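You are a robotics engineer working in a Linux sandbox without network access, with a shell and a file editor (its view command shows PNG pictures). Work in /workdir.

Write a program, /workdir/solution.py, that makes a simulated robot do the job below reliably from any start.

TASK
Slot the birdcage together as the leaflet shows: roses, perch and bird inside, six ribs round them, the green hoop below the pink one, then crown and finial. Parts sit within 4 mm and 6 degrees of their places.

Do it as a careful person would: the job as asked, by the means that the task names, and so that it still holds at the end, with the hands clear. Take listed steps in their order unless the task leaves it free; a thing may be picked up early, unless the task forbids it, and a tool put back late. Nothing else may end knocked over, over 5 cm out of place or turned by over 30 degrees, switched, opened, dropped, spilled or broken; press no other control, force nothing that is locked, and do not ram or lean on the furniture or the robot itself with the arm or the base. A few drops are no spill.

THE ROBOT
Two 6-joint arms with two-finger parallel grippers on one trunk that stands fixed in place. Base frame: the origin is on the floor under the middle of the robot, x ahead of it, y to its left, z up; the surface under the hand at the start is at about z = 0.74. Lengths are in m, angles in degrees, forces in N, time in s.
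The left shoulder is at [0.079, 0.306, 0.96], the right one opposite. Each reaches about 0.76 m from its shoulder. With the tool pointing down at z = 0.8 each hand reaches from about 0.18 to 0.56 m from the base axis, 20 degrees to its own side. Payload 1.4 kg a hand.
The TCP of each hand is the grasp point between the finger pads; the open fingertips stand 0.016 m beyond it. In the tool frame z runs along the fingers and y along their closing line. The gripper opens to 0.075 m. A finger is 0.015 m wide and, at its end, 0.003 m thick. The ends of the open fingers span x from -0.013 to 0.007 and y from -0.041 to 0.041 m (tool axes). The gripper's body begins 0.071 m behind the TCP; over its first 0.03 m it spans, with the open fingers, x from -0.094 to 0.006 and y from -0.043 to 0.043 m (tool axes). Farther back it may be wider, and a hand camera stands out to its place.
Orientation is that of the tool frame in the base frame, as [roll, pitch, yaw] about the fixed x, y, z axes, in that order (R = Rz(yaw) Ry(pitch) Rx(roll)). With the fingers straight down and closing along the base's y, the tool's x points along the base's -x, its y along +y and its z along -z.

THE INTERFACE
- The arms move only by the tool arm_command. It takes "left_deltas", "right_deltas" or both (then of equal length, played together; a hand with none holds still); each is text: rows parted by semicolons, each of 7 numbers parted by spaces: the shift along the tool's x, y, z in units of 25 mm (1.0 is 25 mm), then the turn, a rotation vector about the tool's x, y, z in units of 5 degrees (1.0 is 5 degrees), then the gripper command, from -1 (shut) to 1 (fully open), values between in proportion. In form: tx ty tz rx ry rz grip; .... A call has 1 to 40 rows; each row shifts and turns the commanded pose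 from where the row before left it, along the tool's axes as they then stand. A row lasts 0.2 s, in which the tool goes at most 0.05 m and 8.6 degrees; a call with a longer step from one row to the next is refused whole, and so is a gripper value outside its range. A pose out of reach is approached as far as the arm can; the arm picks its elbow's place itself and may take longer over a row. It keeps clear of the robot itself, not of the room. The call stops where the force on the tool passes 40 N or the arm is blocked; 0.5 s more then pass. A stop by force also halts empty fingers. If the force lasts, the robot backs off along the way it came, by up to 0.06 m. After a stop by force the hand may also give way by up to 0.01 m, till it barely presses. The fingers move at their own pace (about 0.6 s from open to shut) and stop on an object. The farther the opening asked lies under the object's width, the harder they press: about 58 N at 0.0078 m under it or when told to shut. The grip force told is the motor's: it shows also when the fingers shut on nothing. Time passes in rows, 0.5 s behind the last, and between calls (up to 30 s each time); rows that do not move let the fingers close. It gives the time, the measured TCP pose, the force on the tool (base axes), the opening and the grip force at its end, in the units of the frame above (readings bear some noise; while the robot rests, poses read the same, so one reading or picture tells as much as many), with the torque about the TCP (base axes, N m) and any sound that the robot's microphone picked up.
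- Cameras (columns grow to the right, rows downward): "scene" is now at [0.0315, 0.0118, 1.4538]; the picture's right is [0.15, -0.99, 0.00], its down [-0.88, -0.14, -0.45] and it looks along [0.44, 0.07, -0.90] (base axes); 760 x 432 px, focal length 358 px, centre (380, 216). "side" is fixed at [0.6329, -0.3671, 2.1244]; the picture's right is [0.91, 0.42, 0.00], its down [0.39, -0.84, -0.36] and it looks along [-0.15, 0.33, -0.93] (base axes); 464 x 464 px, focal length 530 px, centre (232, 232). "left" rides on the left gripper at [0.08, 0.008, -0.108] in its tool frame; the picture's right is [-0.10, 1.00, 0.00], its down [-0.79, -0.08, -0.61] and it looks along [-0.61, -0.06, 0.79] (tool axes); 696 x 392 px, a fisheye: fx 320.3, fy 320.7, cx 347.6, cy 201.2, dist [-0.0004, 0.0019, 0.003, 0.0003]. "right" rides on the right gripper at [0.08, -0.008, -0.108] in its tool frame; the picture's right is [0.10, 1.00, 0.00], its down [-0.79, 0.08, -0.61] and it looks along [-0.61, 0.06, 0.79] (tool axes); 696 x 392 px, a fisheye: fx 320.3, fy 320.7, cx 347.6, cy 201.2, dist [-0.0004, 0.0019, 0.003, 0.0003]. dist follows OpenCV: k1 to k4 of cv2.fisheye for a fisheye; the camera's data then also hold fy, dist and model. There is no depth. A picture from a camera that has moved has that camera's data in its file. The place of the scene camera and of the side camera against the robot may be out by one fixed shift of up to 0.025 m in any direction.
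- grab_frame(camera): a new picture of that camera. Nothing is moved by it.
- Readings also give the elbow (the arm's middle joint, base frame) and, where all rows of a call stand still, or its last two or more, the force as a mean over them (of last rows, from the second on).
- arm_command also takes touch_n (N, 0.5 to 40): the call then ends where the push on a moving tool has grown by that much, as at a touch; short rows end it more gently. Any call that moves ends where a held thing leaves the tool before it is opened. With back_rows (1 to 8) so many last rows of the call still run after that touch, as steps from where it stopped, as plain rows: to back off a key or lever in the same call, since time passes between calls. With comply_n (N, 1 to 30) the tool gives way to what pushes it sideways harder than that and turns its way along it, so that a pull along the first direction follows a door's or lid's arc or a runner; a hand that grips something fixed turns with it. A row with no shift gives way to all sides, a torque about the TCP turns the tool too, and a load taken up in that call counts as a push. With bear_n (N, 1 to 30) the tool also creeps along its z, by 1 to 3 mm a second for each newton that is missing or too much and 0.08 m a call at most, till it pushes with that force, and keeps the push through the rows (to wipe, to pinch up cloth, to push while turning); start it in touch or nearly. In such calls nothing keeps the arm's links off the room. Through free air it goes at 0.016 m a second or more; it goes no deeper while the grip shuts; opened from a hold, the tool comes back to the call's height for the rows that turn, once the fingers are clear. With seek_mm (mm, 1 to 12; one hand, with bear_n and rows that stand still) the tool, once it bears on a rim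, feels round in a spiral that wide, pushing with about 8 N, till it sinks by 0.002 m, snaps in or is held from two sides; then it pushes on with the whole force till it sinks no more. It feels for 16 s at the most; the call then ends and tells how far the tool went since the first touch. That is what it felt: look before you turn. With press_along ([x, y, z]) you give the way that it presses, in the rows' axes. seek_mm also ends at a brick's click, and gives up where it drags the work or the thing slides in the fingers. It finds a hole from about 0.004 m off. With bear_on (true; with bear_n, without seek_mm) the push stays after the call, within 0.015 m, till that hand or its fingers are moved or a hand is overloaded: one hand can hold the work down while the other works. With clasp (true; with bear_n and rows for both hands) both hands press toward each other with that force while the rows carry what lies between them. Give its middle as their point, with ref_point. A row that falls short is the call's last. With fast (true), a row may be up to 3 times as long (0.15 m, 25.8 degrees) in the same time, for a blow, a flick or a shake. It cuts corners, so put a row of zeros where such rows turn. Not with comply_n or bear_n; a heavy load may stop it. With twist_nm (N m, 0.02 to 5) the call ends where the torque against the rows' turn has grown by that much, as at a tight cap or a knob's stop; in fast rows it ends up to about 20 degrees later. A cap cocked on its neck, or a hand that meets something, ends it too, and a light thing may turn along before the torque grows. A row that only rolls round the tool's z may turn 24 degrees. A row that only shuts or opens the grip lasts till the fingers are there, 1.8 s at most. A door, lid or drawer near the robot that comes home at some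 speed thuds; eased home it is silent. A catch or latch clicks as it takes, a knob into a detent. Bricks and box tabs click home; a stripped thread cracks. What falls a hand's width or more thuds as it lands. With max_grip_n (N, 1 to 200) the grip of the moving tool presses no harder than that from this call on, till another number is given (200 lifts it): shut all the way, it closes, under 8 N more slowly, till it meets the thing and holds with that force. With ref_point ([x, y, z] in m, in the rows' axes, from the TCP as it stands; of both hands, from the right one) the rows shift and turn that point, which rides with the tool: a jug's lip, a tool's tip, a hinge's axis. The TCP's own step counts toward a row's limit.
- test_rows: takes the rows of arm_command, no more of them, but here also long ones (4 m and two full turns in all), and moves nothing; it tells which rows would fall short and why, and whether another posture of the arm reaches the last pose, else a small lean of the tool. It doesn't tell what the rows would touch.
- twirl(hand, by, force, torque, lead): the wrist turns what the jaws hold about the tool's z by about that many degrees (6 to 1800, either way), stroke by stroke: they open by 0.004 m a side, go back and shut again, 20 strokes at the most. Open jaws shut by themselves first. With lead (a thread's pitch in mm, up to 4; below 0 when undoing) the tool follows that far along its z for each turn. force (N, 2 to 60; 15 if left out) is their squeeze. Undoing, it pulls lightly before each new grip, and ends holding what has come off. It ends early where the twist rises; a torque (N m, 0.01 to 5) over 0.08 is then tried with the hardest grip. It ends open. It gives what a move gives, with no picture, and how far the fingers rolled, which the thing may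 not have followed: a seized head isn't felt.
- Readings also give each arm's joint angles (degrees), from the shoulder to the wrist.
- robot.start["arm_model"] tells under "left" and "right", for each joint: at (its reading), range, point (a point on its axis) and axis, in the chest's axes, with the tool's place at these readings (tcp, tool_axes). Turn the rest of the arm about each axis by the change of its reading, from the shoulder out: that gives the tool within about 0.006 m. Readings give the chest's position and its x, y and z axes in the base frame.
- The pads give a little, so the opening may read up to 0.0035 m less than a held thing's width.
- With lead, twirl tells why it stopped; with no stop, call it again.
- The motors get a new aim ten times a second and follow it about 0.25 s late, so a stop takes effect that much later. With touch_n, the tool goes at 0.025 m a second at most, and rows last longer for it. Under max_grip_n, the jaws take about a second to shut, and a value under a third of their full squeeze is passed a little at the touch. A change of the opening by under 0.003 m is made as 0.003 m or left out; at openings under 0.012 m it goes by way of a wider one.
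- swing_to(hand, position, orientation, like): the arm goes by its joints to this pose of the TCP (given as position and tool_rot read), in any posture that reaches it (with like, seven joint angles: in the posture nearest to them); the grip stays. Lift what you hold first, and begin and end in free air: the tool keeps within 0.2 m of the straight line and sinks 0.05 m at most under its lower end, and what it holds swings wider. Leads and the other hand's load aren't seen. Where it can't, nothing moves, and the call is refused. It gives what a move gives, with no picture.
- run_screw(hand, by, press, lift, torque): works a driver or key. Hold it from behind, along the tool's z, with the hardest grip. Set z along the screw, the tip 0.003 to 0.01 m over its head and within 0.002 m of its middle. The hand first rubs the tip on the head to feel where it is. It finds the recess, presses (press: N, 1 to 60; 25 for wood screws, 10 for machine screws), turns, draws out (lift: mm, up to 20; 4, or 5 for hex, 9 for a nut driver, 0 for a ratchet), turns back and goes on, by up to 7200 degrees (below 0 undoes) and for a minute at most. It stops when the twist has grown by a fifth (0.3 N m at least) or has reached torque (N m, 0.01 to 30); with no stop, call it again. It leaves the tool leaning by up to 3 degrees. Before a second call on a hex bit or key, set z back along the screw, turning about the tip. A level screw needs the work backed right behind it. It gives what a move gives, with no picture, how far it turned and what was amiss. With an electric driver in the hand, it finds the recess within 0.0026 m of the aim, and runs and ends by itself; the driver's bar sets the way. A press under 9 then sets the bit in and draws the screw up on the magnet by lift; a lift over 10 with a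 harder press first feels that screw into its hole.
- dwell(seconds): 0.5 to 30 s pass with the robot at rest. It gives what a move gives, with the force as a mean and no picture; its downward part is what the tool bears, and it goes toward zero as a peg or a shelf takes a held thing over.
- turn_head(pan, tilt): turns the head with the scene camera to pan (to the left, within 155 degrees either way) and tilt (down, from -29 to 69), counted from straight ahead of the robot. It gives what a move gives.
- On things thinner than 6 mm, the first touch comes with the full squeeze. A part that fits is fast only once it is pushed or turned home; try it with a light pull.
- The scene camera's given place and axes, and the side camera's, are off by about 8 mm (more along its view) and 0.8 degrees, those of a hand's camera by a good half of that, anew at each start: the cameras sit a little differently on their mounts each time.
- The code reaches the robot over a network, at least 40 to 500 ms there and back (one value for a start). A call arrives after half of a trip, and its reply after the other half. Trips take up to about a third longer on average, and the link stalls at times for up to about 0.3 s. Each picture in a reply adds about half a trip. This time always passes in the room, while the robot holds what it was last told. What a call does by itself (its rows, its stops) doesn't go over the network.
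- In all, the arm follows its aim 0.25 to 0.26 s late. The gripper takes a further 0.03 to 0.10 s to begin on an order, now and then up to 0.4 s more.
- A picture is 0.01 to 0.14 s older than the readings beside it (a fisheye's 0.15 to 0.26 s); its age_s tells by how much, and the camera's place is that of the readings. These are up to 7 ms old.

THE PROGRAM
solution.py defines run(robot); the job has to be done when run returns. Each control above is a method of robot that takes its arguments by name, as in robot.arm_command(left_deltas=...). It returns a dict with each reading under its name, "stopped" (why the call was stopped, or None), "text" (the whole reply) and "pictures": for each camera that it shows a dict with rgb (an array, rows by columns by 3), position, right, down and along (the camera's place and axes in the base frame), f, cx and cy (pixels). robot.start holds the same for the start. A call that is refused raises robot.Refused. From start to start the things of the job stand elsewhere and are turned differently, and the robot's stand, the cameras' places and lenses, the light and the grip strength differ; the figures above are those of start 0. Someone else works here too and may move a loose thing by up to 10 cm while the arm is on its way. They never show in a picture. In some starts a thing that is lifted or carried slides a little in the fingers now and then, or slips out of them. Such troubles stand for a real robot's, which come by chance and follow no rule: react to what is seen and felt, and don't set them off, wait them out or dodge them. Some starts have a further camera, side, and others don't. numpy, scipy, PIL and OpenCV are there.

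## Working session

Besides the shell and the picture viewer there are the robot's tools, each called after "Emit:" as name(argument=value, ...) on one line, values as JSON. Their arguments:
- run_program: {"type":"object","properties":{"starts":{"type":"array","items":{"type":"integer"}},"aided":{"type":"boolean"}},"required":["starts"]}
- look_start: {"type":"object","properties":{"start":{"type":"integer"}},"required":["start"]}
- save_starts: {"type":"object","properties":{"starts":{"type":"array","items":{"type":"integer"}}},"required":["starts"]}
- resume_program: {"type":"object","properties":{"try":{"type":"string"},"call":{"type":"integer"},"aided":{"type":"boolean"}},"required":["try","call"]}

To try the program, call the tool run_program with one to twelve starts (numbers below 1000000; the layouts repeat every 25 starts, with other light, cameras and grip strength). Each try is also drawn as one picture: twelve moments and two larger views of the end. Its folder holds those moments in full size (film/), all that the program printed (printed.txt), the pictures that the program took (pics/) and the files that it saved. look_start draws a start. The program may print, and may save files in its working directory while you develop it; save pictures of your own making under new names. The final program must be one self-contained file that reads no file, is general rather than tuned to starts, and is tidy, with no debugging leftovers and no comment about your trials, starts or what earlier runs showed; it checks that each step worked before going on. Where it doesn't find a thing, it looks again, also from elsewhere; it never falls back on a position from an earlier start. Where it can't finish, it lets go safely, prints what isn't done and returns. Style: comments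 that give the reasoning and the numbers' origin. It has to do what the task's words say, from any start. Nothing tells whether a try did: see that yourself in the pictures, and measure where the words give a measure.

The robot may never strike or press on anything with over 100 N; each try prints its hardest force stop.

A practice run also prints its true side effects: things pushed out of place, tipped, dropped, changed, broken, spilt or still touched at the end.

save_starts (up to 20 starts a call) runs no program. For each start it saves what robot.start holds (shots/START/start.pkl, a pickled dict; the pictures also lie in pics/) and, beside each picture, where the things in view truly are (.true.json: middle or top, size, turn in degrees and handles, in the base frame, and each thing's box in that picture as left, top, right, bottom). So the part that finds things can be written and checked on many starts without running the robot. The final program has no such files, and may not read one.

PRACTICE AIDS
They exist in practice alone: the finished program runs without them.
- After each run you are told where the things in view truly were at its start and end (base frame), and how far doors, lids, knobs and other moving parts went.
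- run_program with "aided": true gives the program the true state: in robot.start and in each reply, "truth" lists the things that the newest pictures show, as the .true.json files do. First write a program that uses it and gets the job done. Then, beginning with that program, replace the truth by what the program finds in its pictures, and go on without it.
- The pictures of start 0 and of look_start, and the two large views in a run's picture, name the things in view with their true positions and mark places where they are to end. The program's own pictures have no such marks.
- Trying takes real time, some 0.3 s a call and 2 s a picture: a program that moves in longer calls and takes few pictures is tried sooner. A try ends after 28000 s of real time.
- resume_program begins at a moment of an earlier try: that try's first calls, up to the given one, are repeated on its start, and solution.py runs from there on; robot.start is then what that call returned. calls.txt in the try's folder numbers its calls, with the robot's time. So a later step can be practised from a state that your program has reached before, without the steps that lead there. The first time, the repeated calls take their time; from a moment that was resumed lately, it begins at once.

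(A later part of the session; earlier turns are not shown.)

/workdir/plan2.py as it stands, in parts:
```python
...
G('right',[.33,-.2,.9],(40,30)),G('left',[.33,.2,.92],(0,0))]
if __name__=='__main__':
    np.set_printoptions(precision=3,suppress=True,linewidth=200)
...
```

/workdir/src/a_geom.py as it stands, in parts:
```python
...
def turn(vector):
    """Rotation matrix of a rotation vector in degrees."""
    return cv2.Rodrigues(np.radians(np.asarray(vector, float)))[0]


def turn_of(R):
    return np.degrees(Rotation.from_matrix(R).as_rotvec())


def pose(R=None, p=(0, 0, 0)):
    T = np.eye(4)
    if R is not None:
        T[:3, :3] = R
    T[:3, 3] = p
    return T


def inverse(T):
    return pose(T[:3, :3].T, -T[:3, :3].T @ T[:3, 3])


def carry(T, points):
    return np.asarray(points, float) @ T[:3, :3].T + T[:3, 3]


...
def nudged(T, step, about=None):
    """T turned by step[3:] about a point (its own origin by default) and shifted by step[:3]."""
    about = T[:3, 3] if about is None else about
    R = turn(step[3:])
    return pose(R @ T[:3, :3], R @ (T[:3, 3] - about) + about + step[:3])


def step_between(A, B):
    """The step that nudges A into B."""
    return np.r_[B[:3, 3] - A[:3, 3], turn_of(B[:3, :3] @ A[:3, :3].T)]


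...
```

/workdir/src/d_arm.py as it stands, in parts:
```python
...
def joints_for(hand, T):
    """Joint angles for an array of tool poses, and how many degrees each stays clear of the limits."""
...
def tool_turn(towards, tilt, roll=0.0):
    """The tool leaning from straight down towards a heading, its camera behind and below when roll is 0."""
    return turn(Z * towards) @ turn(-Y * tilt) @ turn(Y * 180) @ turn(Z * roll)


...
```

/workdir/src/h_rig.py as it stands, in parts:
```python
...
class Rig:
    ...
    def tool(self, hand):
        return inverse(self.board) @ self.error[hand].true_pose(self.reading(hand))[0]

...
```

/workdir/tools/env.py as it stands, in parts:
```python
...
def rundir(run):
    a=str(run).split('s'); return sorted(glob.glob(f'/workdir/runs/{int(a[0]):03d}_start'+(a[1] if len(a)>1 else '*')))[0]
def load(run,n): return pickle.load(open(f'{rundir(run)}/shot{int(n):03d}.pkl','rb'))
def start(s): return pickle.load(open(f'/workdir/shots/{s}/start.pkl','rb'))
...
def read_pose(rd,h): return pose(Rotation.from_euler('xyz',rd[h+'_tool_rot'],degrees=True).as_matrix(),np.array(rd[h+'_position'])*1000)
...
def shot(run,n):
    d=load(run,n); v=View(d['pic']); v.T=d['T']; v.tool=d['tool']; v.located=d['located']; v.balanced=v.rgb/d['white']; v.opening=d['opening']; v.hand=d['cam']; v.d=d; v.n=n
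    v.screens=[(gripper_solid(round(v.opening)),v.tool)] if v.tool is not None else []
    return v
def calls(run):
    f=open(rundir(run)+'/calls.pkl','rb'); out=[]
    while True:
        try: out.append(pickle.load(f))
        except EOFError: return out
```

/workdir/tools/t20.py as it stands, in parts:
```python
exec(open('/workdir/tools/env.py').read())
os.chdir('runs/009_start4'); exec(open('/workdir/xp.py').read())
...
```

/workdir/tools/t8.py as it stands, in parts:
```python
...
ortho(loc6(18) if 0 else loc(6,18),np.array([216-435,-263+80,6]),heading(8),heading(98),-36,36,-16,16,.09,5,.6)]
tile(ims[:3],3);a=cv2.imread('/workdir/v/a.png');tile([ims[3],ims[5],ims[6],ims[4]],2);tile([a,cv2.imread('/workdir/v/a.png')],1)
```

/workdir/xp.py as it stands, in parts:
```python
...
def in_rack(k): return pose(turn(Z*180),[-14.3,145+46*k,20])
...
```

View /workdir/start0/pics/000_scene.png

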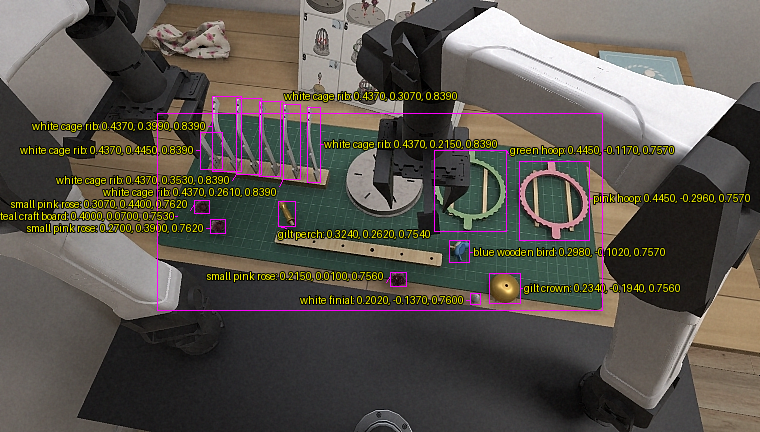

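```bash
cd /workdir && ls runs/010_start54 | head -50 && cut -c1-210 runs/010_start54/log.txt | sed -n 1,170p
```

```text
calls.pkl
calls.txt
film
film.png
log.txt
pics
printed.txt
shot001.pkl
shot002.pkl
shot003.pkl
shot004.pkl
shot005.pkl
shot006.pkl
shot007.pkl
shot008.pkl
shot009.pkl
shot010.pkl
shot011.pkl
shot012.pkl
shot013.pkl
shot014.pkl
shot015.pkl
shot016.pkl
shot017.pkl
shot018.pkl
shot019.pkl
shot020.pkl
shot021.pkl
shot022.pkl
shot023.pkl
shot024.pkl
shot025.pkl
shot026.pkl
shot027.pkl
shot028.pkl
shot029.pkl
shot030.pkl
shot031.pkl
shot032.pkl
shot033.pkl
shot034.pkl
shot035.pkl
shot036.pkl
shot037.pkl
shot038.pkl
solution.py
    7 [554.42 -18.2  746.  ]
   21   #1 arm l 4  F [2. 1. 1.] w 75.0/0N 
   25   #2 shot 1 l surprise [-0.06  2.74  1.06  0.61  0.2  -0.02]
   30   #3 arm r 2  F [-0. -1. -0.] w 75.0/0N 
   33   #4 shot 2 r surprise [-0.48 -0.37 -0.91 -0.23  0.14 -0.18]
   33 PICK rose (40, 90) (40, -15) [-6.93  0.   20.93] 1.90 2.13
   44   #5 arm r 14  F [-0. -0.  1.] w 44.1/0N 
   48   #6 shot 3 r surprise [ 1.61 -4.03 -0.82 -0.38 -0.13 -0.12]
   48 fit [ 0.25  0.72  0.05 -0.16 -0.05  0.02] 0.64
   54   #7 arm r 4  F [-0. -0.  1.] w 44.1/0N 
   56   #8 arm r 1  F [-0.  0.  0.] w 44.1/0N 
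   58   #9 arm r 1  F [ 0. -0. -1.] w 44.1/0N 
   60   #10 arm r 1  F [-0.  0. -1.] w 44.1/0N 
   62   #11 arm r 1  F [ 0.  0. -0.] w 44.1/0N 
   62 left 0.68
   66   #12 shot 4 r surprise [-0.01 -0.13 -0.29 -0.08  0.07 -0.08]
   71   #13 arm r 1 {'max_grip_n': 200} F [-0. -1.  0.] w 27.3/60N 
   73   #14 shot 5 r surprise [-0.15  0.37  0.08 -0.01 -0.03  0.05]
   81   #15 arm r 8  F [-0.  0. -1.] w 27.3/59N 
   84   #16 shot 6 r surprise [-0.39 -0.13 -0.5  -0.02  0.04  0.12]
   84 in hand [-0.32  1.04 -0.13 -0.54  0.25  0.28] 0.58
  104   #17 arm r 19  F [-0.  1.  1.] w 27.3/60N 
  119   #18 arm l 11  F [0. 1. 1.] w 75.0/0N 
  122   #19 shot 7 r surprise [-0.2  -1.25 -2.83 -0.36  0.14 -0.06]
  127   #20 shot 8 l surprise [-2.22  3.63 -0.81  0.41  0.13  0.25]
  127 hover kept [-0.65 -1.19 12.74] one [-0.47 -1.3  12.79] two [-0.81 -1.3  13.02] tip [-1.19 -1.    5.03] lean [ 2.69 -2.19] 0.57
  133   #21 arm r 3  F [-3. -2.  0.] w 27.3/60N 
  136   #22 arm r 1  F [-1. -1.  0.] w 27.3/60N 
  139   #23 arm r 1  F [-1. -2.  0.] w 27.3/60N 
  142   #24 arm r 1  F [-1. -0.  1.] w 27.3/60N 
  145   #25 arm r 1  F [ 2.  1. -1.] w 27.3/60N 
  145 left 1.46
  147   #26 shot 9 r surprise [-0.17 -0.49 -0.78 -0.04  0.1  -0.08]
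  151   #27 shot 10 l surprise [-0.03 -0.13  0.04 -0.04  0.04 -0.01]
  152 low kept [-1.05 -1.06  8.26] one [-0.92 -1.04  8.11] two [-0.81 -1.06  7.98] tip [-0.94 -0.97 -0.01] lean [ 0.93 -0.7 ] 0.56
  165   #28 arm r 9  F [1. 0. 3.] w 27.3/60N 
  169   #29 shot 11 r surprise [-0.07  0.58  0.5   0.04 -0.05  0.01]
  174   #30 shot 12 l surprise [-0.05 -0.04  0.04 -0.01  0.01 -0.  ]
  174 in kept [ 0.44 -0.   -0.89] one [1.11 0.87 1.07] two [-0.61  1.28  1.51] tip [-1.08  1.33 -6.47] lean [ 3.41 -0.33] 0.48
  183   #31 arm r 1  F [-1.  0.  1.] w 44.1/0N 
  186   #32 arm r 5  F [2. 1. 0.] w 44.1/0N 
  189   #33 shot 13 r surprise [ 0.17 -0.58 -0.55 -0.01  0.05  0.02]
  192   #34 shot 14 l surprise [-0.   -0.03  0.02 -0.    0.01  0.  ]
  192 END [-0.18  0.85  1.38  1.33  3.29 -0.08] 0.60 [(array([ 15., -25.,  32.]), 0, 14.0)]
  199   #35 arm l 11  F [0. 1. 0.] w 75.0/0N 
  208   #36 arm r 16  F [ 2. -0.  0.] w 44.1/0N 
  209 PICK rose (40, -75) (40, -45) [-6.93  0.   20.93] 1.66 2.14
  220   #37 arm l 13  F [-2.  0.  0.] w 44.1/0N 
  224   #38 shot 15 l surprise [1.19 0.21 0.07 0.29 0.12 0.02]
  224 fit [-2.22 -0.13 -0.02 -0.06 -0.15  0.01] 0.15
  231   #39 arm l 4  F [-1.  0.  1.] w 44.1/0N 
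  232   #40 arm l 1  F [0. 0. 0.] w 44.1/0N 
  232 left 0.47
  235   #41 shot 16 l surprise [ 0.01  0.92 -0.14  0.04  0.06  0.04]
  238   #42 arm l 1 {'max_grip_n': 200} F [-0.  0.  0.] w 0.0/46N 
  241   #43 shot 17 l surprise [ 0.12 -0.01  0.01 -0.01 -0.03  0.03]
  246   #44 arm l 8  F [ 2.  1. -2.] w 0.0/46N 
  248   #45 shot 18 l surprise [ 0.16  0.66 -0.47 -0.03  0.06  0.04]
  248 in hand [ 0.28  0.15  0.79  0.06 -4.86  0.01] 0.26
  257   #46 arm l 8  F [-3.  2.  0.] w 0.0/46N 
  266   #47 arm r 17  F [-3. -2.  0.] w 44.1/0N 
  269   #48 shot 19 l surprise [-1.22  0.17 -0.41 -0.04  0.05  0.09]
  273   #49 shot 20 r surprise [ 0.61 -0.21  0.02  0.04 -0.29 -0.04]
  274 hover kept [-1.55 -0.95 12.96] one [-1.07 -1.27 14.09] two [-1.   -1.09 14.19] tip [-1.08 -1.05  6.19] lean [ 0.56 -0.3 ] 0.05
  278   #50 arm l 2  F [-3.  2.  1.] w 0.0/46N 
  281   #51 arm l 1  F [ 2. -1. -0.] w 0.0/46N 
  283   #52 arm l 1  F [ 4. -2. -0.] w 0.0/46N 
  283 left 0.24
  286   #53 shot 21 l surprise [-0.71 -0.8  -0.96  0.07  0.11 -0.11]
  289   #54 shot 22 r surprise [ 0.07 -0.04 -0.11 -0.04  0.02 -0.  ]
  289 low kept [ 1.07 -2.24  9.01] one [ 0.57 -2.22  8.85] two [-0.44  0.19 10.22] tip [-0.5   0.16  2.22] lean [0.39 0.19] 0.07
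  395   #55 arm l 2 {'bear_n': 10, 'seek_mm': 5, 'press_along': [0.5638963727606146, 0.0035299924161432865, 0.8258380107145489]} F [0. 4. 7.] w 0.0/46N 
  395 31.7, 57.6, 0.0, 68.1, 20.2, 84.8, -11.1]
left_elbow: [0.2671, 0.172, 1.1009]
right_position: [0.5074, -0.0638, 0.8886]
right_tool_rot: [179.5, 39.6, -121.5]
right_wrist_force: [-0.7, 0.5, 0.0]
right_mean force: [-0.69, -0.24, 0.15]
right_ft_torque: [-0.03, -0.02, -0.02]
right_grip_width: 0.0441
right_grip_force: 0.1
right_joint angles: [22.9, 33.2, 0.0, 87.7, 25.4, 67.8, -29.0]
right_elbow: [0.2119, -0.2363, 1.181]
left joints allow a turn about the tool's z of: [0.0, -130.0]
the left tool went since the first touch: [0.0002, -0.0009, -0.0001]
chest position: [-0.0003, 0.0002, 0.9598]
chest axes: [[1.0, 0.0, 0.0002], [0.0, 1.0, -0.0001], [-0.0002, 0.0001, 1.0]]
head pan, tilt: [-15.0, 63.4]
  399   #56 shot 23 l surprise [ 2.15  2.43  1.5   0.12 -0.29  0.41]
  404   #57 shot 24 r surprise [-0.19  0.15 -0.07 -0.02 -0.02 -0.01]
  404 in kept [ 1.22 -0.57 -3.3 ] one [ 0.87 -0.53 -3.83] two [ 0.32  0.21 -3.13] tip [  0.62   0.25 -11.12] lean [-2.08 -0.32] 0.06
  415   #58 arm l 1  F [-2.  3.  4.] w 43.5/0N 
  422   #59 arm l 4  F [ 3. -1. -0.] w 43.5/0N 
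  424   #60 shot 25 l surprise [-1.01 -1.27 -1.08 -0.08  0.19 -0.19]
  427   #61 shot 26 r surprise [-0.2   0.23  0.01  0.01  0.01  0.02]
  428 END [-0.03  0.75 -0.03 -0.67 -0.18  0.03] 0.05 [(array([ 15., -26.,  32.]), 0, 13.0)]
  440   #62 arm r 17  F [ 1. -0.  0.] w 44.1/0N 
  440 PICK rib (45, 0) (45, -30) [ 1.95  0.   99.79] 1.38 1.38
  448   #63 arm l 6  F [-2. -0.  2.] w 21.6/0N 
  451   #64 shot 27 l surprise [-1.67 -3.11  0.36 -0.32  0.16 -0.49]
  451 fit [ 0.32  0.09  0.04 -0.16  0.11 -0.55] 0.77
  460   #65 arm l 5  F [-17.   1.  19.] w 21.6/0N 
  468   #66 arm l 1  F [-12.  -0.  14.] w 21.6/0N 
  476   #67 arm l 1  F [-12.  -2.  12.] w 21.6/0N 
  481   #68 arm l 1  F [-6. -3.  8.] w 21.3/0N 
  488   #69 arm l 1  F [-2.  0.  0.] w 21.6/0N 
  488 left 6.79
  491   #70 shot 28 l surprise [-12.22  -2.86  -0.46  -0.2    0.51   0.62]
  500   #71 arm l 1 {'max_grip_n': 200} F [-2. -1.  0.] w 3.3/60N 
  504   #72 shot 29 l surprise [-1.02 -0.4  -0.33  0.02 -0.12  0.14]
  530   #73 arm l 8  F [-1. -0. -0.] w 3.3/60N 
  534   #74 shot 30 l surprise [-2.07  0.65 -0.09 -0.    0.06  0.29]
  534 in hand [-0.86  0.83 -0.83 -0.53  0.91 -0.36] 0.94
  549   #75 arm l 5  F [ 0. -0.  1.] w 3.3/61N 
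  569   #76 arm r 12  F [1. 0. 0.] w 44.1/0N 
  573   #77 shot 31 l surprise [-2.01 -1.39  1.4  -0.09 -0.37  0.38]
  577   #78 shot 32 r surprise [-10.06  -4.11  -0.36  -0.09   0.05   1.18]
  578 hover kept [ 6.84  8.33 22.51] one [ 6.65  8.32 23.59] two [ 7.86  7.76 21.65] tip [8.51 8.07 3.66] lean [-2.08 -0.97] 0.67
  586   #79 arm l 2  F [-2.  1. -0.] w 3.3/59N 
  590   #80 arm l 1  F [ 1. -1.  0.] w 3.3/60N 
  590 left 0.24
  593   #81 shot 33 l surprise [-1.12 -0.74 -0.41  0.04  0.01 -0.03]
  598   #82 shot 34 r surprise [-0.13 -0.16  0.03  0.01 -0.06 -0.03]
  599 low kept [ 0.23  0.87 19.38] one [ 0.08  0.98 20.22] two [ 0.12  1.   19.16] tip [0.1  1.07 1.16] lean [ 0.07 -0.22] 0.67
  626   #83 arm l 2 {'bear_n': 10, 'seek_mm': 5, 'press_along': [0.690283439050883, 0.0003167392986385003, 0.7235389923482375]} F [-1. -0.  4.] w 3.3/60N stopped in row 2 (left hand): it sank and bears again, o
  626 , 0.8725]
right_tool_rot: [178.7, 49.2, -121.9]
right_wrist_force: [0.6, 0.7, 0.7]
right_mean force: [-0.02, 0.0, 0.32]
right_ft_torque: [-0.01, 0.02, -0.02]
right_grip_width: 0.0441
right_grip_force: 0.1
right_joint angles: [23.6, 17.1, 0.0, 121.4, -1.5, 63.4, -24.5]
right_elbow: [0.15, -0.2609, 1.212]
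left joints allow a turn about the tool's z of: [120.0, -110.0]
the left tool went since the first touch: [0.0037, -0.0012, -0.0145]
chest position: [-0.0003, 0.0, 0.96]
chest axes: [[1.0, 0.0, 0.0001], [0.0, 1.0, 0.0], [-0.0001, 0.0, 1.0]]
head pan, tilt: [-15.0, 63.4]
stopped in row 2 (left hand): it sank and bears again, or is held from two sides; the commanded pose is now the measured one
  631   #84 shot 35 l surprise [-0.48 -0.32 -0.08 -0.01 -0.05  0.01]
  637   #85 shot 36 r surprise [-0.04 -0.09 -0.04 -0.01 -0.   -0.02]
  638 in kept [ 3.24 -2.17  0.02] one [ 3.   -2.01  0.19] two [ 0.76 -0.56 -0.69] tip [  0.33  -0.39 -18.69] lean [ 1.4  -0.54] 0.69
  652   #86 arm l 1  F [0. 0. 1.] w 22.2/0N 
  659   #87 arm l 5  F [ 2. -1. -1.] w 22.2/0N 
  662   #88 shot 37 l surprise [-1.    0.9  -0.31  0.01  0.18  0.32]
  665   #89 shot 38 r surprise [ 0.01 -0.06 -0.01  0.01 -0.01 -0.01]
  666 END [ 0.43 -0.48 -0.69 -0.31  0.15 -0.04] 0.58 [(array([-24.,  23.,  98.]), 0, 150.0)]
  675   #90 arm r 12  F [ 0. -0. -1.] w 44.1/0N 
```

```bash
cd /workdir && cat tools/mont.py && cat > tools/sh.py <<'EOF'
# usage: sh.py run n1 n2 ...  -> v/a.png montage of raw shots (upright)
exec(open('/workdir/tools/env.py').read())
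run=sys.argv[1]; ims=[]
for n in sys.argv[2:]:
    d=load(run,n); im=np.uint8(255*(d['pic']['rgb'][:,:,::-1]/255.)**.8)
    if d['cam'] in HANDS: im=im[::-1,::-1]
    im=cv2.resize(np.ascontiguousarray(im),(696,392)); cv2.putText(im,f"{n} {d['cam']}",(5,20),0,.7,(0,255,255),2); ims.append(im)
while len(ims)%2: ims.append(0*ims[0])
cv2.imwrite('/workdir/v/a.png',np.vstack([np.hstack(ims[i:i+2]) for i in range(0,len(ims),2)]))
EOF
python tools/sh.py 10s54 27 28 29 30; cat runs/010_start54/printed.txt | tail -20
```

```text
import sys,cv2,pickle,numpy as np
# mont.py out run cols scale n n n   (hand pictures are turned upright)
out,run,cols,sc=sys.argv[1],sys.argv[2],int(sys.argv[3]),float(sys.argv[4]); ims=[]
for n in sys.argv[5:]:
    d=pickle.load(open(f'{run}/shot{int(n):03d}.pkl','rb')); im=d['pic']['rgb'][:,:,::-1]
    if d['cam'] in('left','right'): im=im[::-1,::-1]
    im=cv2.resize(np.ascontiguousarray(im),(int(696*sc),int(392*sc)),interpolation=cv2.INTER_CUBIC)
    cv2.putText(im,f"{n} {d.get('tag','')}",(5,18),0,.6,(0,255,255),2); ims.append(im)
while len(ims)%cols: ims.append(ims[0]*0)
cv2.imwrite(out,np.vstack([np.hstack(ims[i:i+cols]) for i in range(0,len(ims),cols)]))
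```

View /workdir/v/a.png

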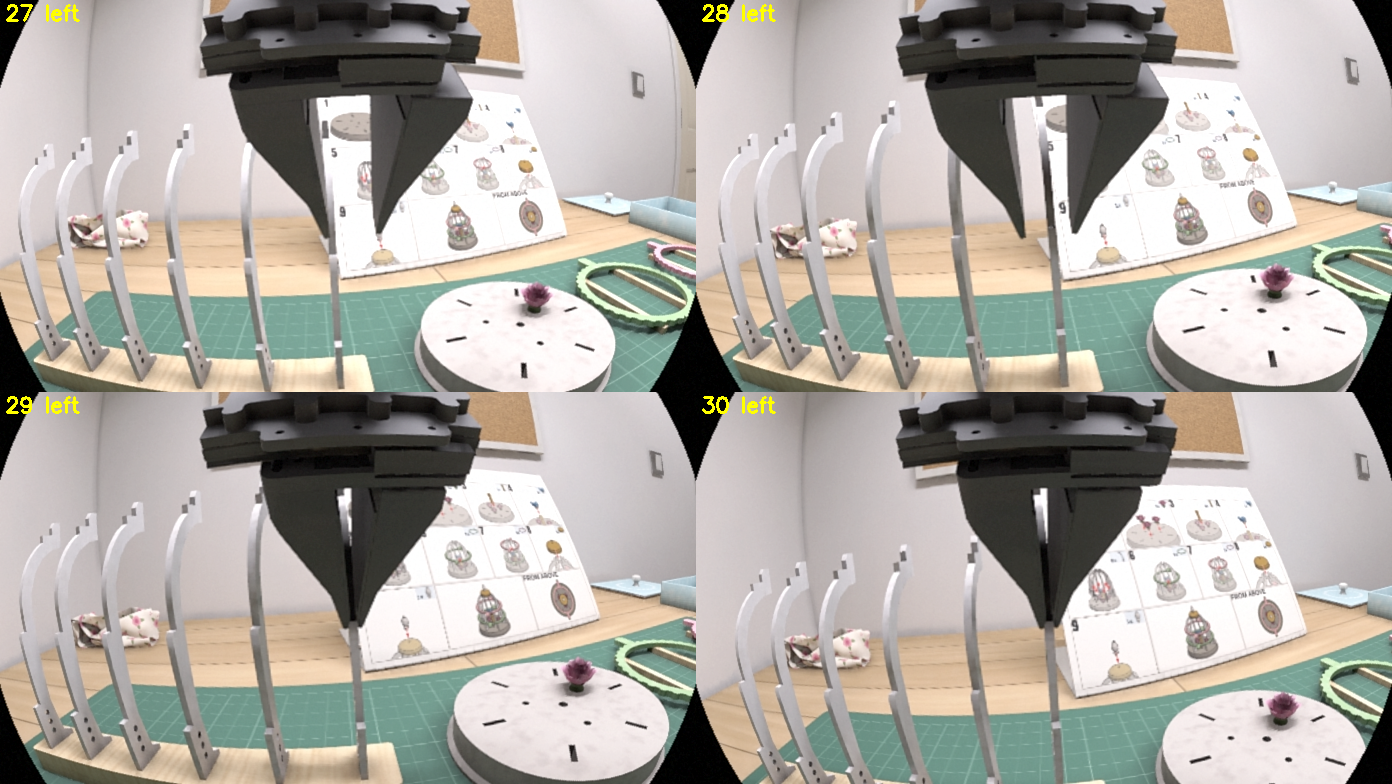

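```bash
cd /workdir && cat > tools/t21.py <<'EOF'
exec(open('/workdir/tools/env.py').read())
C=calls('10s54')
for n in (27,28,29):
    v=shot('10s54',n); print(n,v.tool[:3,3],turn_of(v.tool[:3,:3]@tool_turn(0,45).T),v.d['call'],(inverse(v.d['board'])@read_pose(v.d['read'],'left'))[:3,3])
B=v.d['board']
for i in range(62,70):
    name,k,r=C[i]; print(i+1,name,k.get('left_deltas','')[:400]); print('   ',(inverse(B)@read_pose(r,'left'))[:3,3],r['left_joint angles'],r['left_ft_torque'])
print(carry(in_rack(0),[1.95,0,99.79]) if 'in_rack' in dir() else '')
for run in('10s4','10s29'):
    for l in open(rundir(run)+'/log.txt').read().split('PICK rib')[1].split('\n')[:10]: print(run,l[:150])
EOF
python tools/t21.py
```

```text
27 [-44.   137.22 139.5 ] [-1.79  1.58 -1.64] 64 [-58.25 126.67 135.9 ]
28 [-24.48 148.06 119.88] [ 0.69 -0.33  1.84] 70 [-26.89 139.63 116.1 ]
29 [-24.37 145.57 119.54] [ 0.34 -0.16  2.13] 72 [-25.9  137.52 116.1 ]
63 arm_command 0.0997 0.0802 -0.9453 -0.5621 0.0179 -1.3031 -0.413; 0.0378 0.4175 -1.1133 -0.9673 -0.1392 -1.1475 -0.413; 0.0735 0.4992 -1.0680 -0.9492 -0.2264 -1.1644 -0.413; 0.0901 0.5866 -1.0107 -0.9237 -0.3112 -1.1801 -0.413; 0.0875 0.6750 -0.9427 -0.8911 -0.3928 -1.1949 -0.413; 0.3869 0.8350 1.1948 -0.8523 -0.4634 -1.2053 -0.413
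    [-58.25 126.67 135.9 ] [27.7, 24.2, 0.0, 105.1, 11.4, 106.7, 21.4] [0.02, 0.02, 0.02]
64 grab_frame Traceback (most recent call last):
  File "/workdir/tools/t21.py", line 7, in <module>
    name,k,r=C[i]; print(i+1,name,k.get('left_deltas','')[:400]); print('   ',(inverse(B)@read_pose(r,'left'))[:3,3],r['left_joint angles'],r['left_ft_torque'])
                                                                                          ~~~~~~~~~^^^^^^^^^^
  File "<string>", line 17, in read_pose
KeyError: 'left_tool_rot'
```

```bash
cd /workdir && cat > tools/fric.py <<'EOF'
exec(open('/workdir/tools/env.py').read())
def replay(run):
    s=int(rundir(run).split('start')[1]); C=calls(run); out=[]
    st=None; aim={}; 
    for i,(name,k,r) in enumerate(C):
        if name!='arm_command': continue
        for h in HANDS:
            if h+'_deltas' not in k: continue
            if h not in aim:
                aim[h]=read_pose(start(s%25),h); prev={**globals().get('prev',{})}
            rows=np.array([[float(x) for x in row.split()] for row in k[h+'_deltas'].split(';')]); path=[aim[h]]
            for row in rows: path.append(path[-1]@pose(turn(row[3:6]*5),row[:3]*25))
            rd=read_pose(r,h); out.append((i+1,h,np.array(path),rd,k,r)); aim[h]=path[-1]
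            if 'commanded pose is now' in r['text'] or 'bear_n' in k: aim[h]=rd
    return out
if __name__=='__main__':
    run=sys.argv[1]; last={}
    for i,h,path,rd,k,r in replay(run):
        q=joints_for(h,path)[0]; qr=joints_for(h,rd)[0]
        d=qr-last.get(h,q[0]); last[h]=qr
        print(i,h[0],len(path)-1,'lastrow',np.round(q[-1]-q[-2],1),'moved',np.round(d,2),'err',np.round(qr-q[-1],2),np.round(step_between(path[-1],rd)[:3],1), (r['text'].split('\n')[-1][:60] if 'head pan' not in r['text'].split('\n')[-1] else ''))
EOF
python tools/fric.py 10s4
```

```text
1 l 5 lastrow [ 7.5 -2.5  1.8 -0.9 -0.7  7.5] moved [ 35.62 -11.42   8.28  -4.36  -2.96  35.33] err [-0.2   0.2  -0.21  0.09  0.37 -0.16] [0.5 0.3 0.1] 
3 r 9 lastrow [-5.9 -2.3  2.2 -0.8  0.3 -5.8] moved [-52.98 -21.12  19.82  -7.37   2.65 -51.74] err [ 0.14  0.19 -0.19  0.08 -0.31  0.23] [ 0.4 -0.3  0.1] 
5 r 15 lastrow [ 2.   1.1  2.4 -3.4  2.4 -3.8] moved [ 29.61  16.04  36.33 -50.24  35.52 -58.28] err [-0.04 -0.05 -0.02 -0.02 -0.12  0.1 ] [ 0.4 -0.4  0.1] 
7 r 4 lastrow [ 1.4  1.7  0.3 -3.  -0.2  1.8] moved [  5.93   6.15   1.36 -12.11  -0.62   7.21] err [ 0.18 -0.   -0.26  0.28  0.05 -0.14] [0.5 1.1 0.7] 
8 r 1 lastrow [-0.2  0.   0.3 -0.3 -0.1  0.1] moved [-0.3  -0.11  0.43 -0.33 -0.    0.01] err [ 0.06 -0.11 -0.09  0.23  0.1  -0.27] [0.1 0.6 0.8] 
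10 r 1 lastrow [0. 0. 0. 0. 0. 0.] moved [ 0.14 -0.07  0.29 -0.6   0.01  0.56] err [ 0.19 -0.18  0.2  -0.37  0.11  0.29] [-0.3  1.3  0.6] 
12 r 8 lastrow [-0.  -0.9 -0.3  1.2  0.  -0. ] moved [-0.05 -7.58 -2.01  9.63  0.01 -0.07] err [-0.01  0.12  0.06 -0.15 -0.01 -0.01] [-0.1 -0.1 -0.7] 
14 r 19 lastrow [ 0.   1.7  1.3 -2.9 -0.   0. ] moved [ 18.67  39.36 -64.56   7.64 -68.32 110.37] err [-0.11 -0.02 -0.49  0.63  0.42 -0.32] [0.2 0.2 1.5] 
15 l 11 lastrow [-2.7  1.2  0.6 -3.9 -1.6  0.4] moved [-42.25  19.99   8.25 -61.52 -25.75   6.25] err [-0.07 -0.08 -0.17  0.19  0.31 -0.1 ] [0.5 0.1 1. ] 
18 r 2 lastrow [ 0.3  0.   0.9 -1.6 -1.  -0.2] moved [ 0.54  0.05  2.26 -3.74 -2.09 -0.14] err [-0.16 -0.02 -0.13  0.18  0.4  -0.15] [ 0.3 -0.4  0.2] 
19 r 1 lastrow [ 0.2  0.   0.1 -0.2 -0.4  0.2] moved [ 0.26  0.06 -0.06  0.1  -0.53  0.54] err [-0.06  0.01 -0.31  0.46  0.28  0.23] [-0.   0.4  0.6] 
20 r 1 lastrow [-0.1 -0.   0.2 -0.3  0.1 -0.4] moved [-0.08  0.04  0.2  -0.37  0.09 -0.63] err [-0.03  0.1  -0.31  0.39  0.24 -0.01] [-0.1  0.3 -0. ] 
21 r 1 lastrow [-0.  -0.1 -0.   0.1  0.   0.2] moved [-0.08  0.07  0.   -0.08 -0.13  0.3 ] err [-0.09  0.24 -0.28  0.21  0.07  0.04] [ 0.4 -0.4 -1.1] 
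22 r 1 lastrow [ 0.1 -0.1 -0.   0.2  0.2 -0.1] moved [ 0.05 -0.01 -0.36  0.34  0.03 -0.05] err [-0.09  0.38 -0.63  0.39 -0.06  0.05] [ 1.3 -0.3 -0.6] 
25 r 9 lastrow [0. 0. 0. 0. 0. 0.] moved [ 0.11  0.99  0.87 -1.79 -0.06  0.12] err [ 0.03 -0.03 -0.38  0.62 -0.12  0.17] [0.  0.  1.5] 
28 r 1 lastrow [0. 0. 0. 0. 0. 0.] moved [-0.03 -0.04  0.14 -0.17  0.07 -0.13] err [-0.   -0.07 -0.24  0.45 -0.06  0.04] [ 0.  -0.2  1.3] 
29 r 5 lastrow [ 0.5 -1.2  0.7  0.9 -0.3  0.6] moved [ 2.59 -6.15  4.02  3.63 -1.15  2.7 ] err [ 0.02  0.23 -0.37  0.21  0.12  0.05] [ 0.4  1.  -0.4] 
32 l 11 lastrow [ 2.6 -1.3 -0.5  3.8  1.6 -0.5] moved [ 41.98 -19.32  -8.86  61.67  25.75  -6.4 ] err [ 0.01  0.3  -0.24  0.19 -0.14 -0.07] [ 0.4 -0.3 -0.2] 
33 r 16 lastrow [-1.8 -1.4  0.7  1.3  1.1 -1.9] moved [-56.85 -49.16  21.43  48.06  36.16 -62.1 ] err [ 0.2  -0.16  0.07 -0.08 -0.38  0.39] [-0.1  0.1  0.4] 
34 l 13 lastrow [-0.6  1.4  0.1 -1.9  0.2 -0.7] moved [-32.02  28.1   15.78 -54.54 -32.53  37.08] err [ 0.32 -0.22  0.21  0.17 -0.43  0.63] [-0.6  1.3  0.8] 
36 l 4 lastrow [-0.9  1.5 -0.3 -1.7  0.4 -1.1] moved [-3.59  5.44 -0.58 -7.15  1.26 -4.09] err [ 0.16 -0.25  0.24  0.04 -0.18  0.31] [-0.5  0.9  0.8] 
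37 l 1 lastrow [-0.2  0.3 -0.2 -0.   0.2 -0.3] moved [-0.12  0.1  -0.09 -0.16 -0.04 -0.17] err [ 0.21 -0.4   0.4  -0.08 -0.4   0.44] [-0.7  0.7  1.5] 
38 l 1 lastrow [-0.   0.2 -0.2  0.1  0.2 -0.1] moved [-0.19  0.26 -0.58  0.41  0.55 -0.43] err [ 0.06 -0.3  -0.03  0.21 -0.06  0.16] [0.5 0.2 1.9] 
39 l 1 lastrow [ 0.1 -0.1  0.4 -0.3 -0.3  0.3] moved [ 0.01  0.14  0.29 -0.33 -0.06  0.06] err [-0.07 -0.05 -0.17  0.18  0.19 -0.08] [ 0.6 -0.1  0.6] 
40 l 1 lastrow [ 0.1 -0.3  0.1  0.  -0.3  0.2] moved [ 0.   -0.25  0.3  -0.11  0.03 -0.11] err [-0.2  -0.04 -0.01  0.02  0.48 -0.43] [-0.2 -0.1 -0.2] 
42 l 1 lastrow [0. 0. 0. 0. 0. 0.] moved [ 0.21  0.1  -0.29  0.27 -0.52  0.38] err [ 0.01  0.06 -0.3   0.29 -0.04 -0.06] [ 0.8 -0.2  0.6] 
44 l 8 lastrow [ 0.  -0.6 -0.3  0.9  0.   0. ] moved [-0.1  -5.18 -1.83  7.08  0.08  0.04] err [-0.1   0.09 -0.07  0.03  0.07  0.02] [-0.1 -0.5 -0.4] 
46 l 8 lastrow [-0.5  6.  -2.6 -3.5  0.3 -0.4] moved [-14.99  24.11 -40.07  -1.8   22.67 -43.28] err [ 0.11 -0.31  0.27  0.01 -0.14  0.16] [-0.2  1.   1.4] 
47 r 15 lastrow [ 2.   1.6 -0.8 -2.   0.9 -0.5] moved [ 42.87  36.31 -16.86 -44.02  20.09 -10.07] err [-0.02 -0.08 -0.01  0.02 -0.24  0.29] [ 0.3 -0.6  0.6] 
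50 l 2 lastrow [-0.1  1.  -1.5  1.   0.  -0. ] moved [-0.28  2.   -2.92  1.7   0.2   0.06] err [-0.01 -0.23  0.31 -0.26  0.02  0.24] [0.  0.1 0.9] 
51 l 1 lastrow [ 0.   0.2 -0.3  0.3 -0.  -0.2] moved [ 0.02  0.34 -0.55  0.39  0.03 -0.35] err [-0.01 -0.13  0.07 -0.12  0.09  0.13] [ 0.6 -0.   1. ] 
52 l 1 lastrow [-0.  -0.1  0.2 -0.1 -0.1  0.1] moved [-0.05 -0.08  0.16 -0.08  0.03 -0.04] err [-0.04 -0.1  -0.01 -0.08  0.17 -0.02] [ 0.6 -0.3  1.1] 
55 l 2 lastrow [0. 0. 0. 0. 0. 0.] moved [ 0.03  1.68 -1.08  0.65 -0.19 -0.2 ] err [-0.01  1.59 -1.09  0.57 -0.03 -0.22] [ -0.9   0.1 -10. ] stopped in row 2 (left hand): it sank and bears again, or is
58 l 1 lastrow [0. 0. 0. 0. 0. 0.] moved [ 0.06  0.1  -0.19  0.01 -0.05  0.03] err [ 0.06  0.1  -0.19  0.01 -0.05  0.03] [0.9 0.  0.2] 
59 l 4 lastrow [ 0.3 -2.   1.8  0.2 -0.2  0.2] moved [ 0.94 -8.18  8.22  0.08 -0.39  0.7 ] err [-0.05  0.2   0.06 -0.33  0.16 -0.09] [ 0.3 -0.2 -1.7] 
62 r 15 lastrow [-3.9 -3.3  1.5  4.1 -1.8  0.9] moved [-43.21 -36.32  16.77  44.3  -19.59   9.92] err [-0.13 -0.19 -0.01  0.17  0.1   0.24] [-0.9  0.2  0.8] 
63 l 11 lastrow [ 0.3  1.5 -0.3 -1.3 -0.2  0.2] moved [  0.8  -25.02  27.49  -6.98  31.17 -31.73] err [ 0.01 -0.15  0.61 -0.41  0.11  0.2 ] [-1.3  1.3 -1.6] 
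65 l 4 lastrow [ 0.4  1.7 -1.2 -0.6 -0.2  0.2] moved [ 1.68  6.78 -4.06 -3.11 -0.96  1.2 ] err [ 0.05 -0.11  0.32 -0.28 -0.06  0.18] [-0.5  0.7 -0.5] 
66 l 1 lastrow [-0.1  0.1 -0.3  0.3  0.1 -0.2] moved [-0.03  0.03 -0.12 -0.    0.06  0.  ] err [ 0.07 -0.19  0.53 -0.55 -0.05  0.36] [-0.4  1.  -0.4] 
68 l 1 lastrow [0. 0. 0. 0. 0. 0.] moved [-0.09  0.26 -0.44  0.09  0.06 -0.11] err [-0.02  0.06  0.09 -0.46  0.01  0.25] [ 0.9 -0.4 -0.1] 
70 l 8 lastrow [ 0.  -0.4 -0.5  0.9 -0.   0. ] moved [ 0.14 -3.05 -3.5   6.62 -0.12  0.08] err [ 0.1   0.18  0.28 -0.38 -0.09  0.06] [-0.   0.7 -2.5] 
72 l 5 lastrow [-0.   0.7  0.9 -1.6  0.  -0. ] moved [ -9.92   2.1   -1.02  -5.63 -14.15  14.78] err [-0.15 -0.23  0.44 -0.32  0.3  -0.1 ] [-1.1  0.  -0. ] 
73 r 14 lastrow [ 2.7  2.   0.3 -4.   2.6 -1.7] moved [ 38.49  27.75   3.97 -55.82  36.46 -24.08] err [ 0.01 -0.14  0.35 -0.49 -0.43  0.63] [ 0.1 -0.8 -0.6] 
76 l 1 lastrow [-0.3  1.3 -1.9  1.9  1.1 -0.9] moved [-0.25  1.43 -1.89  1.64  0.8  -0.71] err [-0.07 -0.15  0.46 -0.53  0.03  0.11] [-0.5 -0.2 -0.4] 
77 l 1 lastrow [ 0.1  0.2 -0.5  0.5 -0.  -0.1] moved [-0.01  0.   -0.03  0.03  0.01 -0.01] err [-0.16 -0.31  0.89 -1.03  0.07  0.22] [-1.1 -0.5 -0.6] 
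78 l 1 lastrow [ 0.1  0.2 -0.4  0.5 -0.  -0.1] moved [ 0.17  0.23 -0.68  0.75 -0.07 -0.19] err [-0.07 -0.23  0.63 -0.78  0.04  0.14] [-0.5 -0.2 -0.2] 
79 l 1 lastrow [-0.1 -0.1  0.3 -0.2  0.   0.1] moved [-0.03  0.03  0.02 -0.05  0.02 -0.02] err [-0.02 -0.11  0.39 -0.58  0.03  0.03] [ 0.1 -0.1 -0.2] 
80 l 1 lastrow [-0.1 -0.1  0.2 -0.2  0.   0.1] moved [-0.02 -0.02  0.21  0.01 -0.07  0.04] err [ 0.02 -0.01  0.36 -0.38 -0.06 -0.04] [-0.4  0.2 -1.3] 
83 l 14 lastrow [0. 0. 0. 0. 0. 0.] moved [-0.08  1.78  2.24 -4.44 -0.09 -0.24] err [-0.06 -0.29  0.18 -0.34 -0.16 -0.28] [-0.1 -1.4  2.2] 
86 l 1 lastrow [0. 0. 0. 0. 0. 0.] moved [ 0.   -0.09  0.08 -0.09 -0.02 -0.06] err [-0.06 -0.38  0.26 -0.44 -0.18 -0.34] [-0.1 -1.5  2.7] 
87 l 5 lastrow [-0.1 -1.7  1.1  0.5  0.  -0.1] moved [-0.28 -7.92  5.59  2.34  0.12 -0.13] err [ 0.07  0.25 -0.05 -0.24 -0.19  0.18] [ 0.8 -0.3 -1.2] 
90 r 14 lastrow [-2.7 -2.  -0.3  4.  -2.6  1.7] moved [-38.01 -27.65  -4.06  55.8  -36.81  24.26] err [ 0.35 -0.09 -0.1   0.15 -0.24  0.42] [0.1 1.2 0.8] 
```

```bash
cd /workdir && cat > tools/fric2.py <<'EOF'
exec(open('/workdir/tools/fric.py').read().split("if __name__")[0])
from scipy.optimize import least_squares
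for run in ('10s4','10s29','10s54','9s4','9s29'):
  R=replay(run)
  for h in HANDS:
    rows=[]
    for x in R:
        if x[1]!=h: continue
        if 'bear_n' in x[4] or x[5]['stopped']: break
        rows.append(x)
    if len(rows)<8: continue
    A0=rows[0][2][0]
    def errs(p):
        E=nudged(A0,p[:6])@inverse(A0); out=[];sg=[]
        for i,_,path,rd,k,r in rows:
            q=joints_for(h,E@path)[0]; out.append(joints_for(h,rd)[0]-q[-1]); sg.append(np.tanh((q[-1]-q[max(-len(q),-4)])/.5))
        return np.array(out),np.array(sg)
    long=np.array([len(x[2])>4 for x in rows])
    def res(p):
        e,s=errs(p); return np.r_[((e+s*p[6:])[long]*[2,2,2,1,1,.7]).ravel(),p[:3]*.05]
    f=least_squares(res,np.zeros(12)); e,s=errs(f.x)
    print(run,h,long.sum(),'off',f.x[:6],'b',f.x[6:],'rms',(e+s*f.x[6:])[long].std(0),'raw',e.std(0))
    if run=='10s4' and h=='right':
        last=None
        for x,a,b in zip(rows,e,s):
            qr=joints_for(h,x[3])[0]; q=joints_for(h,x[2])[0]
            print(x[0],len(x[2])-1,'cmd',np.round(q[-1]-q[0],2),'moved',np.round(qr-(last if last is not None else qr),2),'err',a); last=qr
EOF
python tools/fric2.py; grep -c . runs/010_start4/calls.txt; sed -n 1,14p runs/010_start4/calls.txt | cut -c1-150
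```

```text
10s4 left 7 off [-0.49  0.21  0.28  0.03  0.18 -0.05] b [ 0.13  0.15  0.01 -0.02  0.12  0.2 ] rms [0.12 0.06 0.12 0.07 0.23 0.2 ] raw [0.14 0.15 0.18 0.1  0.25 0.26]
10s4 right 12 off [ 0.37  0.51  0.2  -0.02  0.04 -0.15] b [0.03 0.07 0.05 0.06 0.19 0.13] rms [0.12 0.12 0.17 0.23 0.15 0.24] raw [0.1  0.14 0.17 0.21 0.23 0.24]
3 9 cmd [-53.12 -21.31  20.01  -7.45   2.96 -51.97] moved [0. 0. 0. 0. 0. 0.] err [ 0.04  0.28 -0.21 -0.01 -0.24 -0.01]
5 15 cmd [ 29.79  16.28  36.16 -50.13  35.33 -58.16] moved [ 29.61  16.04  36.33 -50.24  35.52 -58.28] err [-0.16  0.03 -0.05  0.1  -0.07 -0.24]
7 4 cmd [  5.72   6.1    1.6  -12.41  -0.79   7.45] moved [  5.93   6.15   1.36 -12.11  -0.62   7.21] err [ 0.07  0.05 -0.27  0.38  0.11 -0.46]
8 1 cmd [-0.18  0.    0.26 -0.28 -0.05  0.14] moved [-0.3  -0.11  0.43 -0.33 -0.    0.01] err [-0.05 -0.06 -0.1   0.33  0.16 -0.59]
10 1 cmd [0. 0. 0. 0. 0. 0.] moved [ 0.14 -0.07  0.29 -0.6   0.01  0.56] err [ 0.08 -0.12  0.19 -0.26  0.17 -0.03]
12 8 cmd [ 0.15 -7.89 -1.87  9.41  0.13  0.23] moved [-0.05 -7.58 -2.01  9.63  0.01 -0.07] err [-0.12  0.17  0.06 -0.04  0.05 -0.33]
14 19 cmd [ 18.77  39.5  -64.01   6.86 -68.75 110.69] moved [ 18.67  39.36 -64.56   7.64 -68.32 110.37] err [-0.08 -0.15 -0.2   0.37  0.47 -0.44]
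18 2 cmd [ 0.59  0.05  1.9  -3.29 -2.08 -0.3 ] moved [ 0.54  0.05  2.26 -3.74 -2.09 -0.14] err [-0.13 -0.14  0.15 -0.08  0.46 -0.28]
19 1 cmd [ 0.16  0.03  0.12 -0.18 -0.4   0.15] moved [ 0.26  0.06 -0.06  0.1  -0.53  0.54] err [-0.03 -0.12 -0.03  0.19  0.33  0.1 ]
20 1 cmd [-0.1  -0.04  0.2  -0.3   0.13 -0.39] moved [-0.08  0.04  0.2  -0.37  0.09 -0.63] err [-0.01 -0.03 -0.03  0.13  0.3  -0.14]
21 1 cmd [-0.02 -0.08 -0.02  0.1   0.04  0.25] moved [-0.08  0.07  0.   -0.08 -0.13  0.3 ] err [-0.06  0.12 -0.   -0.05  0.13 -0.09]
22 1 cmd [ 0.05 -0.15 -0.02  0.17  0.16 -0.06] moved [ 0.05 -0.01 -0.36  0.34  0.03 -0.05] err [-0.06  0.26 -0.35  0.12 -0.01 -0.08]
25 9 cmd [-0.    1.4   0.62 -2.02  0.   -0.  ] moved [ 0.11  0.99  0.87 -1.79 -0.06  0.12] err [ 0.05 -0.16 -0.11  0.36 -0.06  0.04]
28 1 cmd [0. 0. 0. 0. 0. 0.] moved [-0.03 -0.04  0.14 -0.17  0.07 -0.13] err [ 0.02 -0.19  0.03  0.19  0.   -0.09]
29 5 cmd [ 2.57 -6.46  4.16  3.87 -1.33  2.69] moved [ 2.59 -6.15  4.02  3.63 -1.15  2.7 ] err [ 0.05  0.1  -0.08 -0.06  0.18 -0.09]
33 16 cmd [-57.03 -48.77  20.99  48.35  36.67 -62.44] moved [-56.85 -49.16  21.43  48.06  36.16 -62.1 ] err [ 0.1  -0.07  0.05 -0.17 -0.32  0.15]
47 15 cmd [ 43.09  36.24 -16.79 -44.12  19.94  -9.96] moved [ 42.87  36.31 -16.86 -44.02  20.09 -10.07] err [-0.02 -0.16  0.14 -0.04 -0.16  0.16]
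62 15 cmd [-43.1  -36.22  16.77  44.14 -19.93   9.97] moved [-43.21 -36.32  16.77  44.3  -19.59   9.92] err [-0.23 -0.1  -0.03  0.08  0.17 -0.  ]
73 14 cmd [ 38.35  27.69   3.62 -55.16  36.99 -24.48] moved [ 38.49  27.75   3.97 -55.82  36.46 -24.08] err [-0.01 -0.16  0.41 -0.46 -0.33  0.45]
90 14 cmd [-38.35 -27.7   -3.61  55.16 -36.99  24.47] moved [-38.01 -27.65  -4.06  55.8  -36.81  24.26] err [ 0.25 -0.   -0.12  0.06 -0.18  0.18]
10s29 left 7 off [-37.23 -55.71  56.35   0.02  -0.01  -0.  ] b [0.07 0.08 0.05 0.22 0.22 0.16] rms [0.05 0.05 0.15 0.15 0.1  0.16] raw [0.07 0.13 0.23 0.27 0.18 0.22]
10s29 right 13 off [-48.01  51.93  22.01  -0.28  -0.05  -0.13] b [0.05 0.1  0.16 0.19 0.21 0.19] rms [0.12 0.13 0.24 0.29 0.19 0.17] raw [0.11 0.17 0.26 0.3  0.26 0.21]
10s54 left 7 off [-92.67 266.04  20.8    0.19  -0.04   0.18] b [0.19 0.04 0.05 0.38 0.07 0.12] rms [0.14 0.13 0.13 0.27 0.09 0.21] raw [0.12 0.15 0.23 0.39 0.12 0.22]
10s54 right 11 off [ -33.19 -319.56   -0.52   -0.86    0.08   -0.28] b [ 0.09  0.16 -0.01  0.16  0.06  0.09] rms [0.11 0.13 0.2  0.2  0.14 0.13] raw [0.1  0.17 0.21 0.26 0.17 0.16]
9s29 right 5 off [-46.6   51.68  22.57  -0.23   0.09  -0.43] b [-0.23  0.18 -0.05  0.02  0.06  0.  ] rms [0.07 0.05 0.06 0.09 0.13 0.13] raw [0.14 0.15 0.09 0.09 0.12 0.11]
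90
1 8.4 s arm_command
2 8.6 s grab_frame
3 12.4 s arm_command
4 12.6 s grab_frame
5 19.2 s arm_command
6 19.4 s grab_frame
7 22.0 s arm_command
8 22.9 s arm_command
9 23.1 s grab_frame
10 25.2 s arm_command
11 25.4 s grab_frame
12 28.0 s arm_command
13 28.2 s grab_frame
14 34.4 s arm_command
```

```bash
cd /workdir && cat > tools/play.py <<'EOF'
exec(open('/workdir/tools/fric.py').read().split("if __name__")[0])
# measured true poses (refit) vs readings; look at joint-space change of error between consecutive shots with small moves
out=[]
for run in ('10s4','10s29','10s54','9s4','9s29','9s54'):
  C=calls(run); n=len(glob.glob(rundir(run)+'/shot*.pkl')); S=[load(run,k) for k in range(1,n+1)]
  for h in HANDS:
    hist=[(i+1,joints_for(h,read_pose(r,h))[0],r[h+'_wrist_force']) for i,(name,k,r) in enumerate(C) if name=='arm_command']
    prev=None
    for d in S:
        if d['cam']!=h or not d['located']: continue
        rd=read_pose(d['read'],h); q=joints_for(h,rd)[0]; e=joints_for(h,d['board']@d['tool'])[0]-q
        st=np.zeros(6); qq=[x[1] for x in hist if x[0]<d['call']]
        for a,b in zip(qq,qq[1:]): st=np.clip(st+(b-a)/.15,-1,1)
        F=np.linalg.norm(d['read'][h+'_wrist_force'])
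        if prev is not None and np.abs(q-prev[0]).max()<14 and F<4 and prev[3]<4 and np.abs(q-prev[0]).max()>0.03: out.append(np.r_[e-prev[1],st-prev[2],q-prev[0],hash(run+h)%1000])
        prev=q,e,st,F
out=np.array(out); print(len(out))
for j in range(6):
    x,y=out[:,6+j],out[:,j]; ok=np.abs(y)<.7; b=(x*y)[ok].sum()/(x*x)[ok].sum(); print(j,'play %.3f'%b,'rms %.3f -> %.3f'%(y[ok].std(),(y-b*x)[ok].std()),[round((x*y)[ok&(out[:,-1]==g)].sum()/((x*x)[ok&(out[:,-1]==g)].sum()+1e-9),2) for g in np.unique(out[:,-1])])
EOF
python tools/play.py
```

```text
68
0 play -0.091 rms 0.135 -> 0.119 [np.float64(-0.03), np.float64(0.0), np.float64(-0.12), np.float64(-0.13), np.float64(-0.03), np.float64(-0.09), np.float64(-0.16), np.float64(0.17), np.float64(0.01)]
1 play -0.012 rms 0.172 -> 0.171 [np.float64(-0.07), np.float64(-0.39), np.float64(-0.02), np.float64(-0.05), np.float64(0.01), np.float64(0.07), np.float64(0.11), np.float64(0.05), np.float64(0.01)]
2 play -0.033 rms 0.128 -> 0.126 [np.float64(-0.01), np.float64(-0.02), np.float64(-0.06), np.float64(-0.04), np.float64(-0.02), np.float64(-0.03), np.float64(-0.11), np.float64(0.01), np.float64(0.08)]
3 play -0.003 rms 0.190 -> 0.191 [np.float64(0.03), np.float64(-0.3), np.float64(-0.05), np.float64(-0.03), np.float64(-0.03), np.float64(0.09), np.float64(0.06), np.float64(0.04), np.float64(0.09)]
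4 play 0.019 rms 0.080 -> 0.078 [np.float64(-0.03), np.float64(0.02), np.float64(-0.01), np.float64(0.02), np.float64(-0.05), np.float64(0.1), np.float64(0.02), np.float64(0.01), np.float64(0.13)]
5 play -0.027 rms 0.112 -> 0.110 [np.float64(-0.03), np.float64(-0.26), np.float64(0.03), np.float64(-0.02), np.float64(0.01), np.float64(0.02), np.float64(0.0), np.float64(-0.06), np.float64(0.03)]
```

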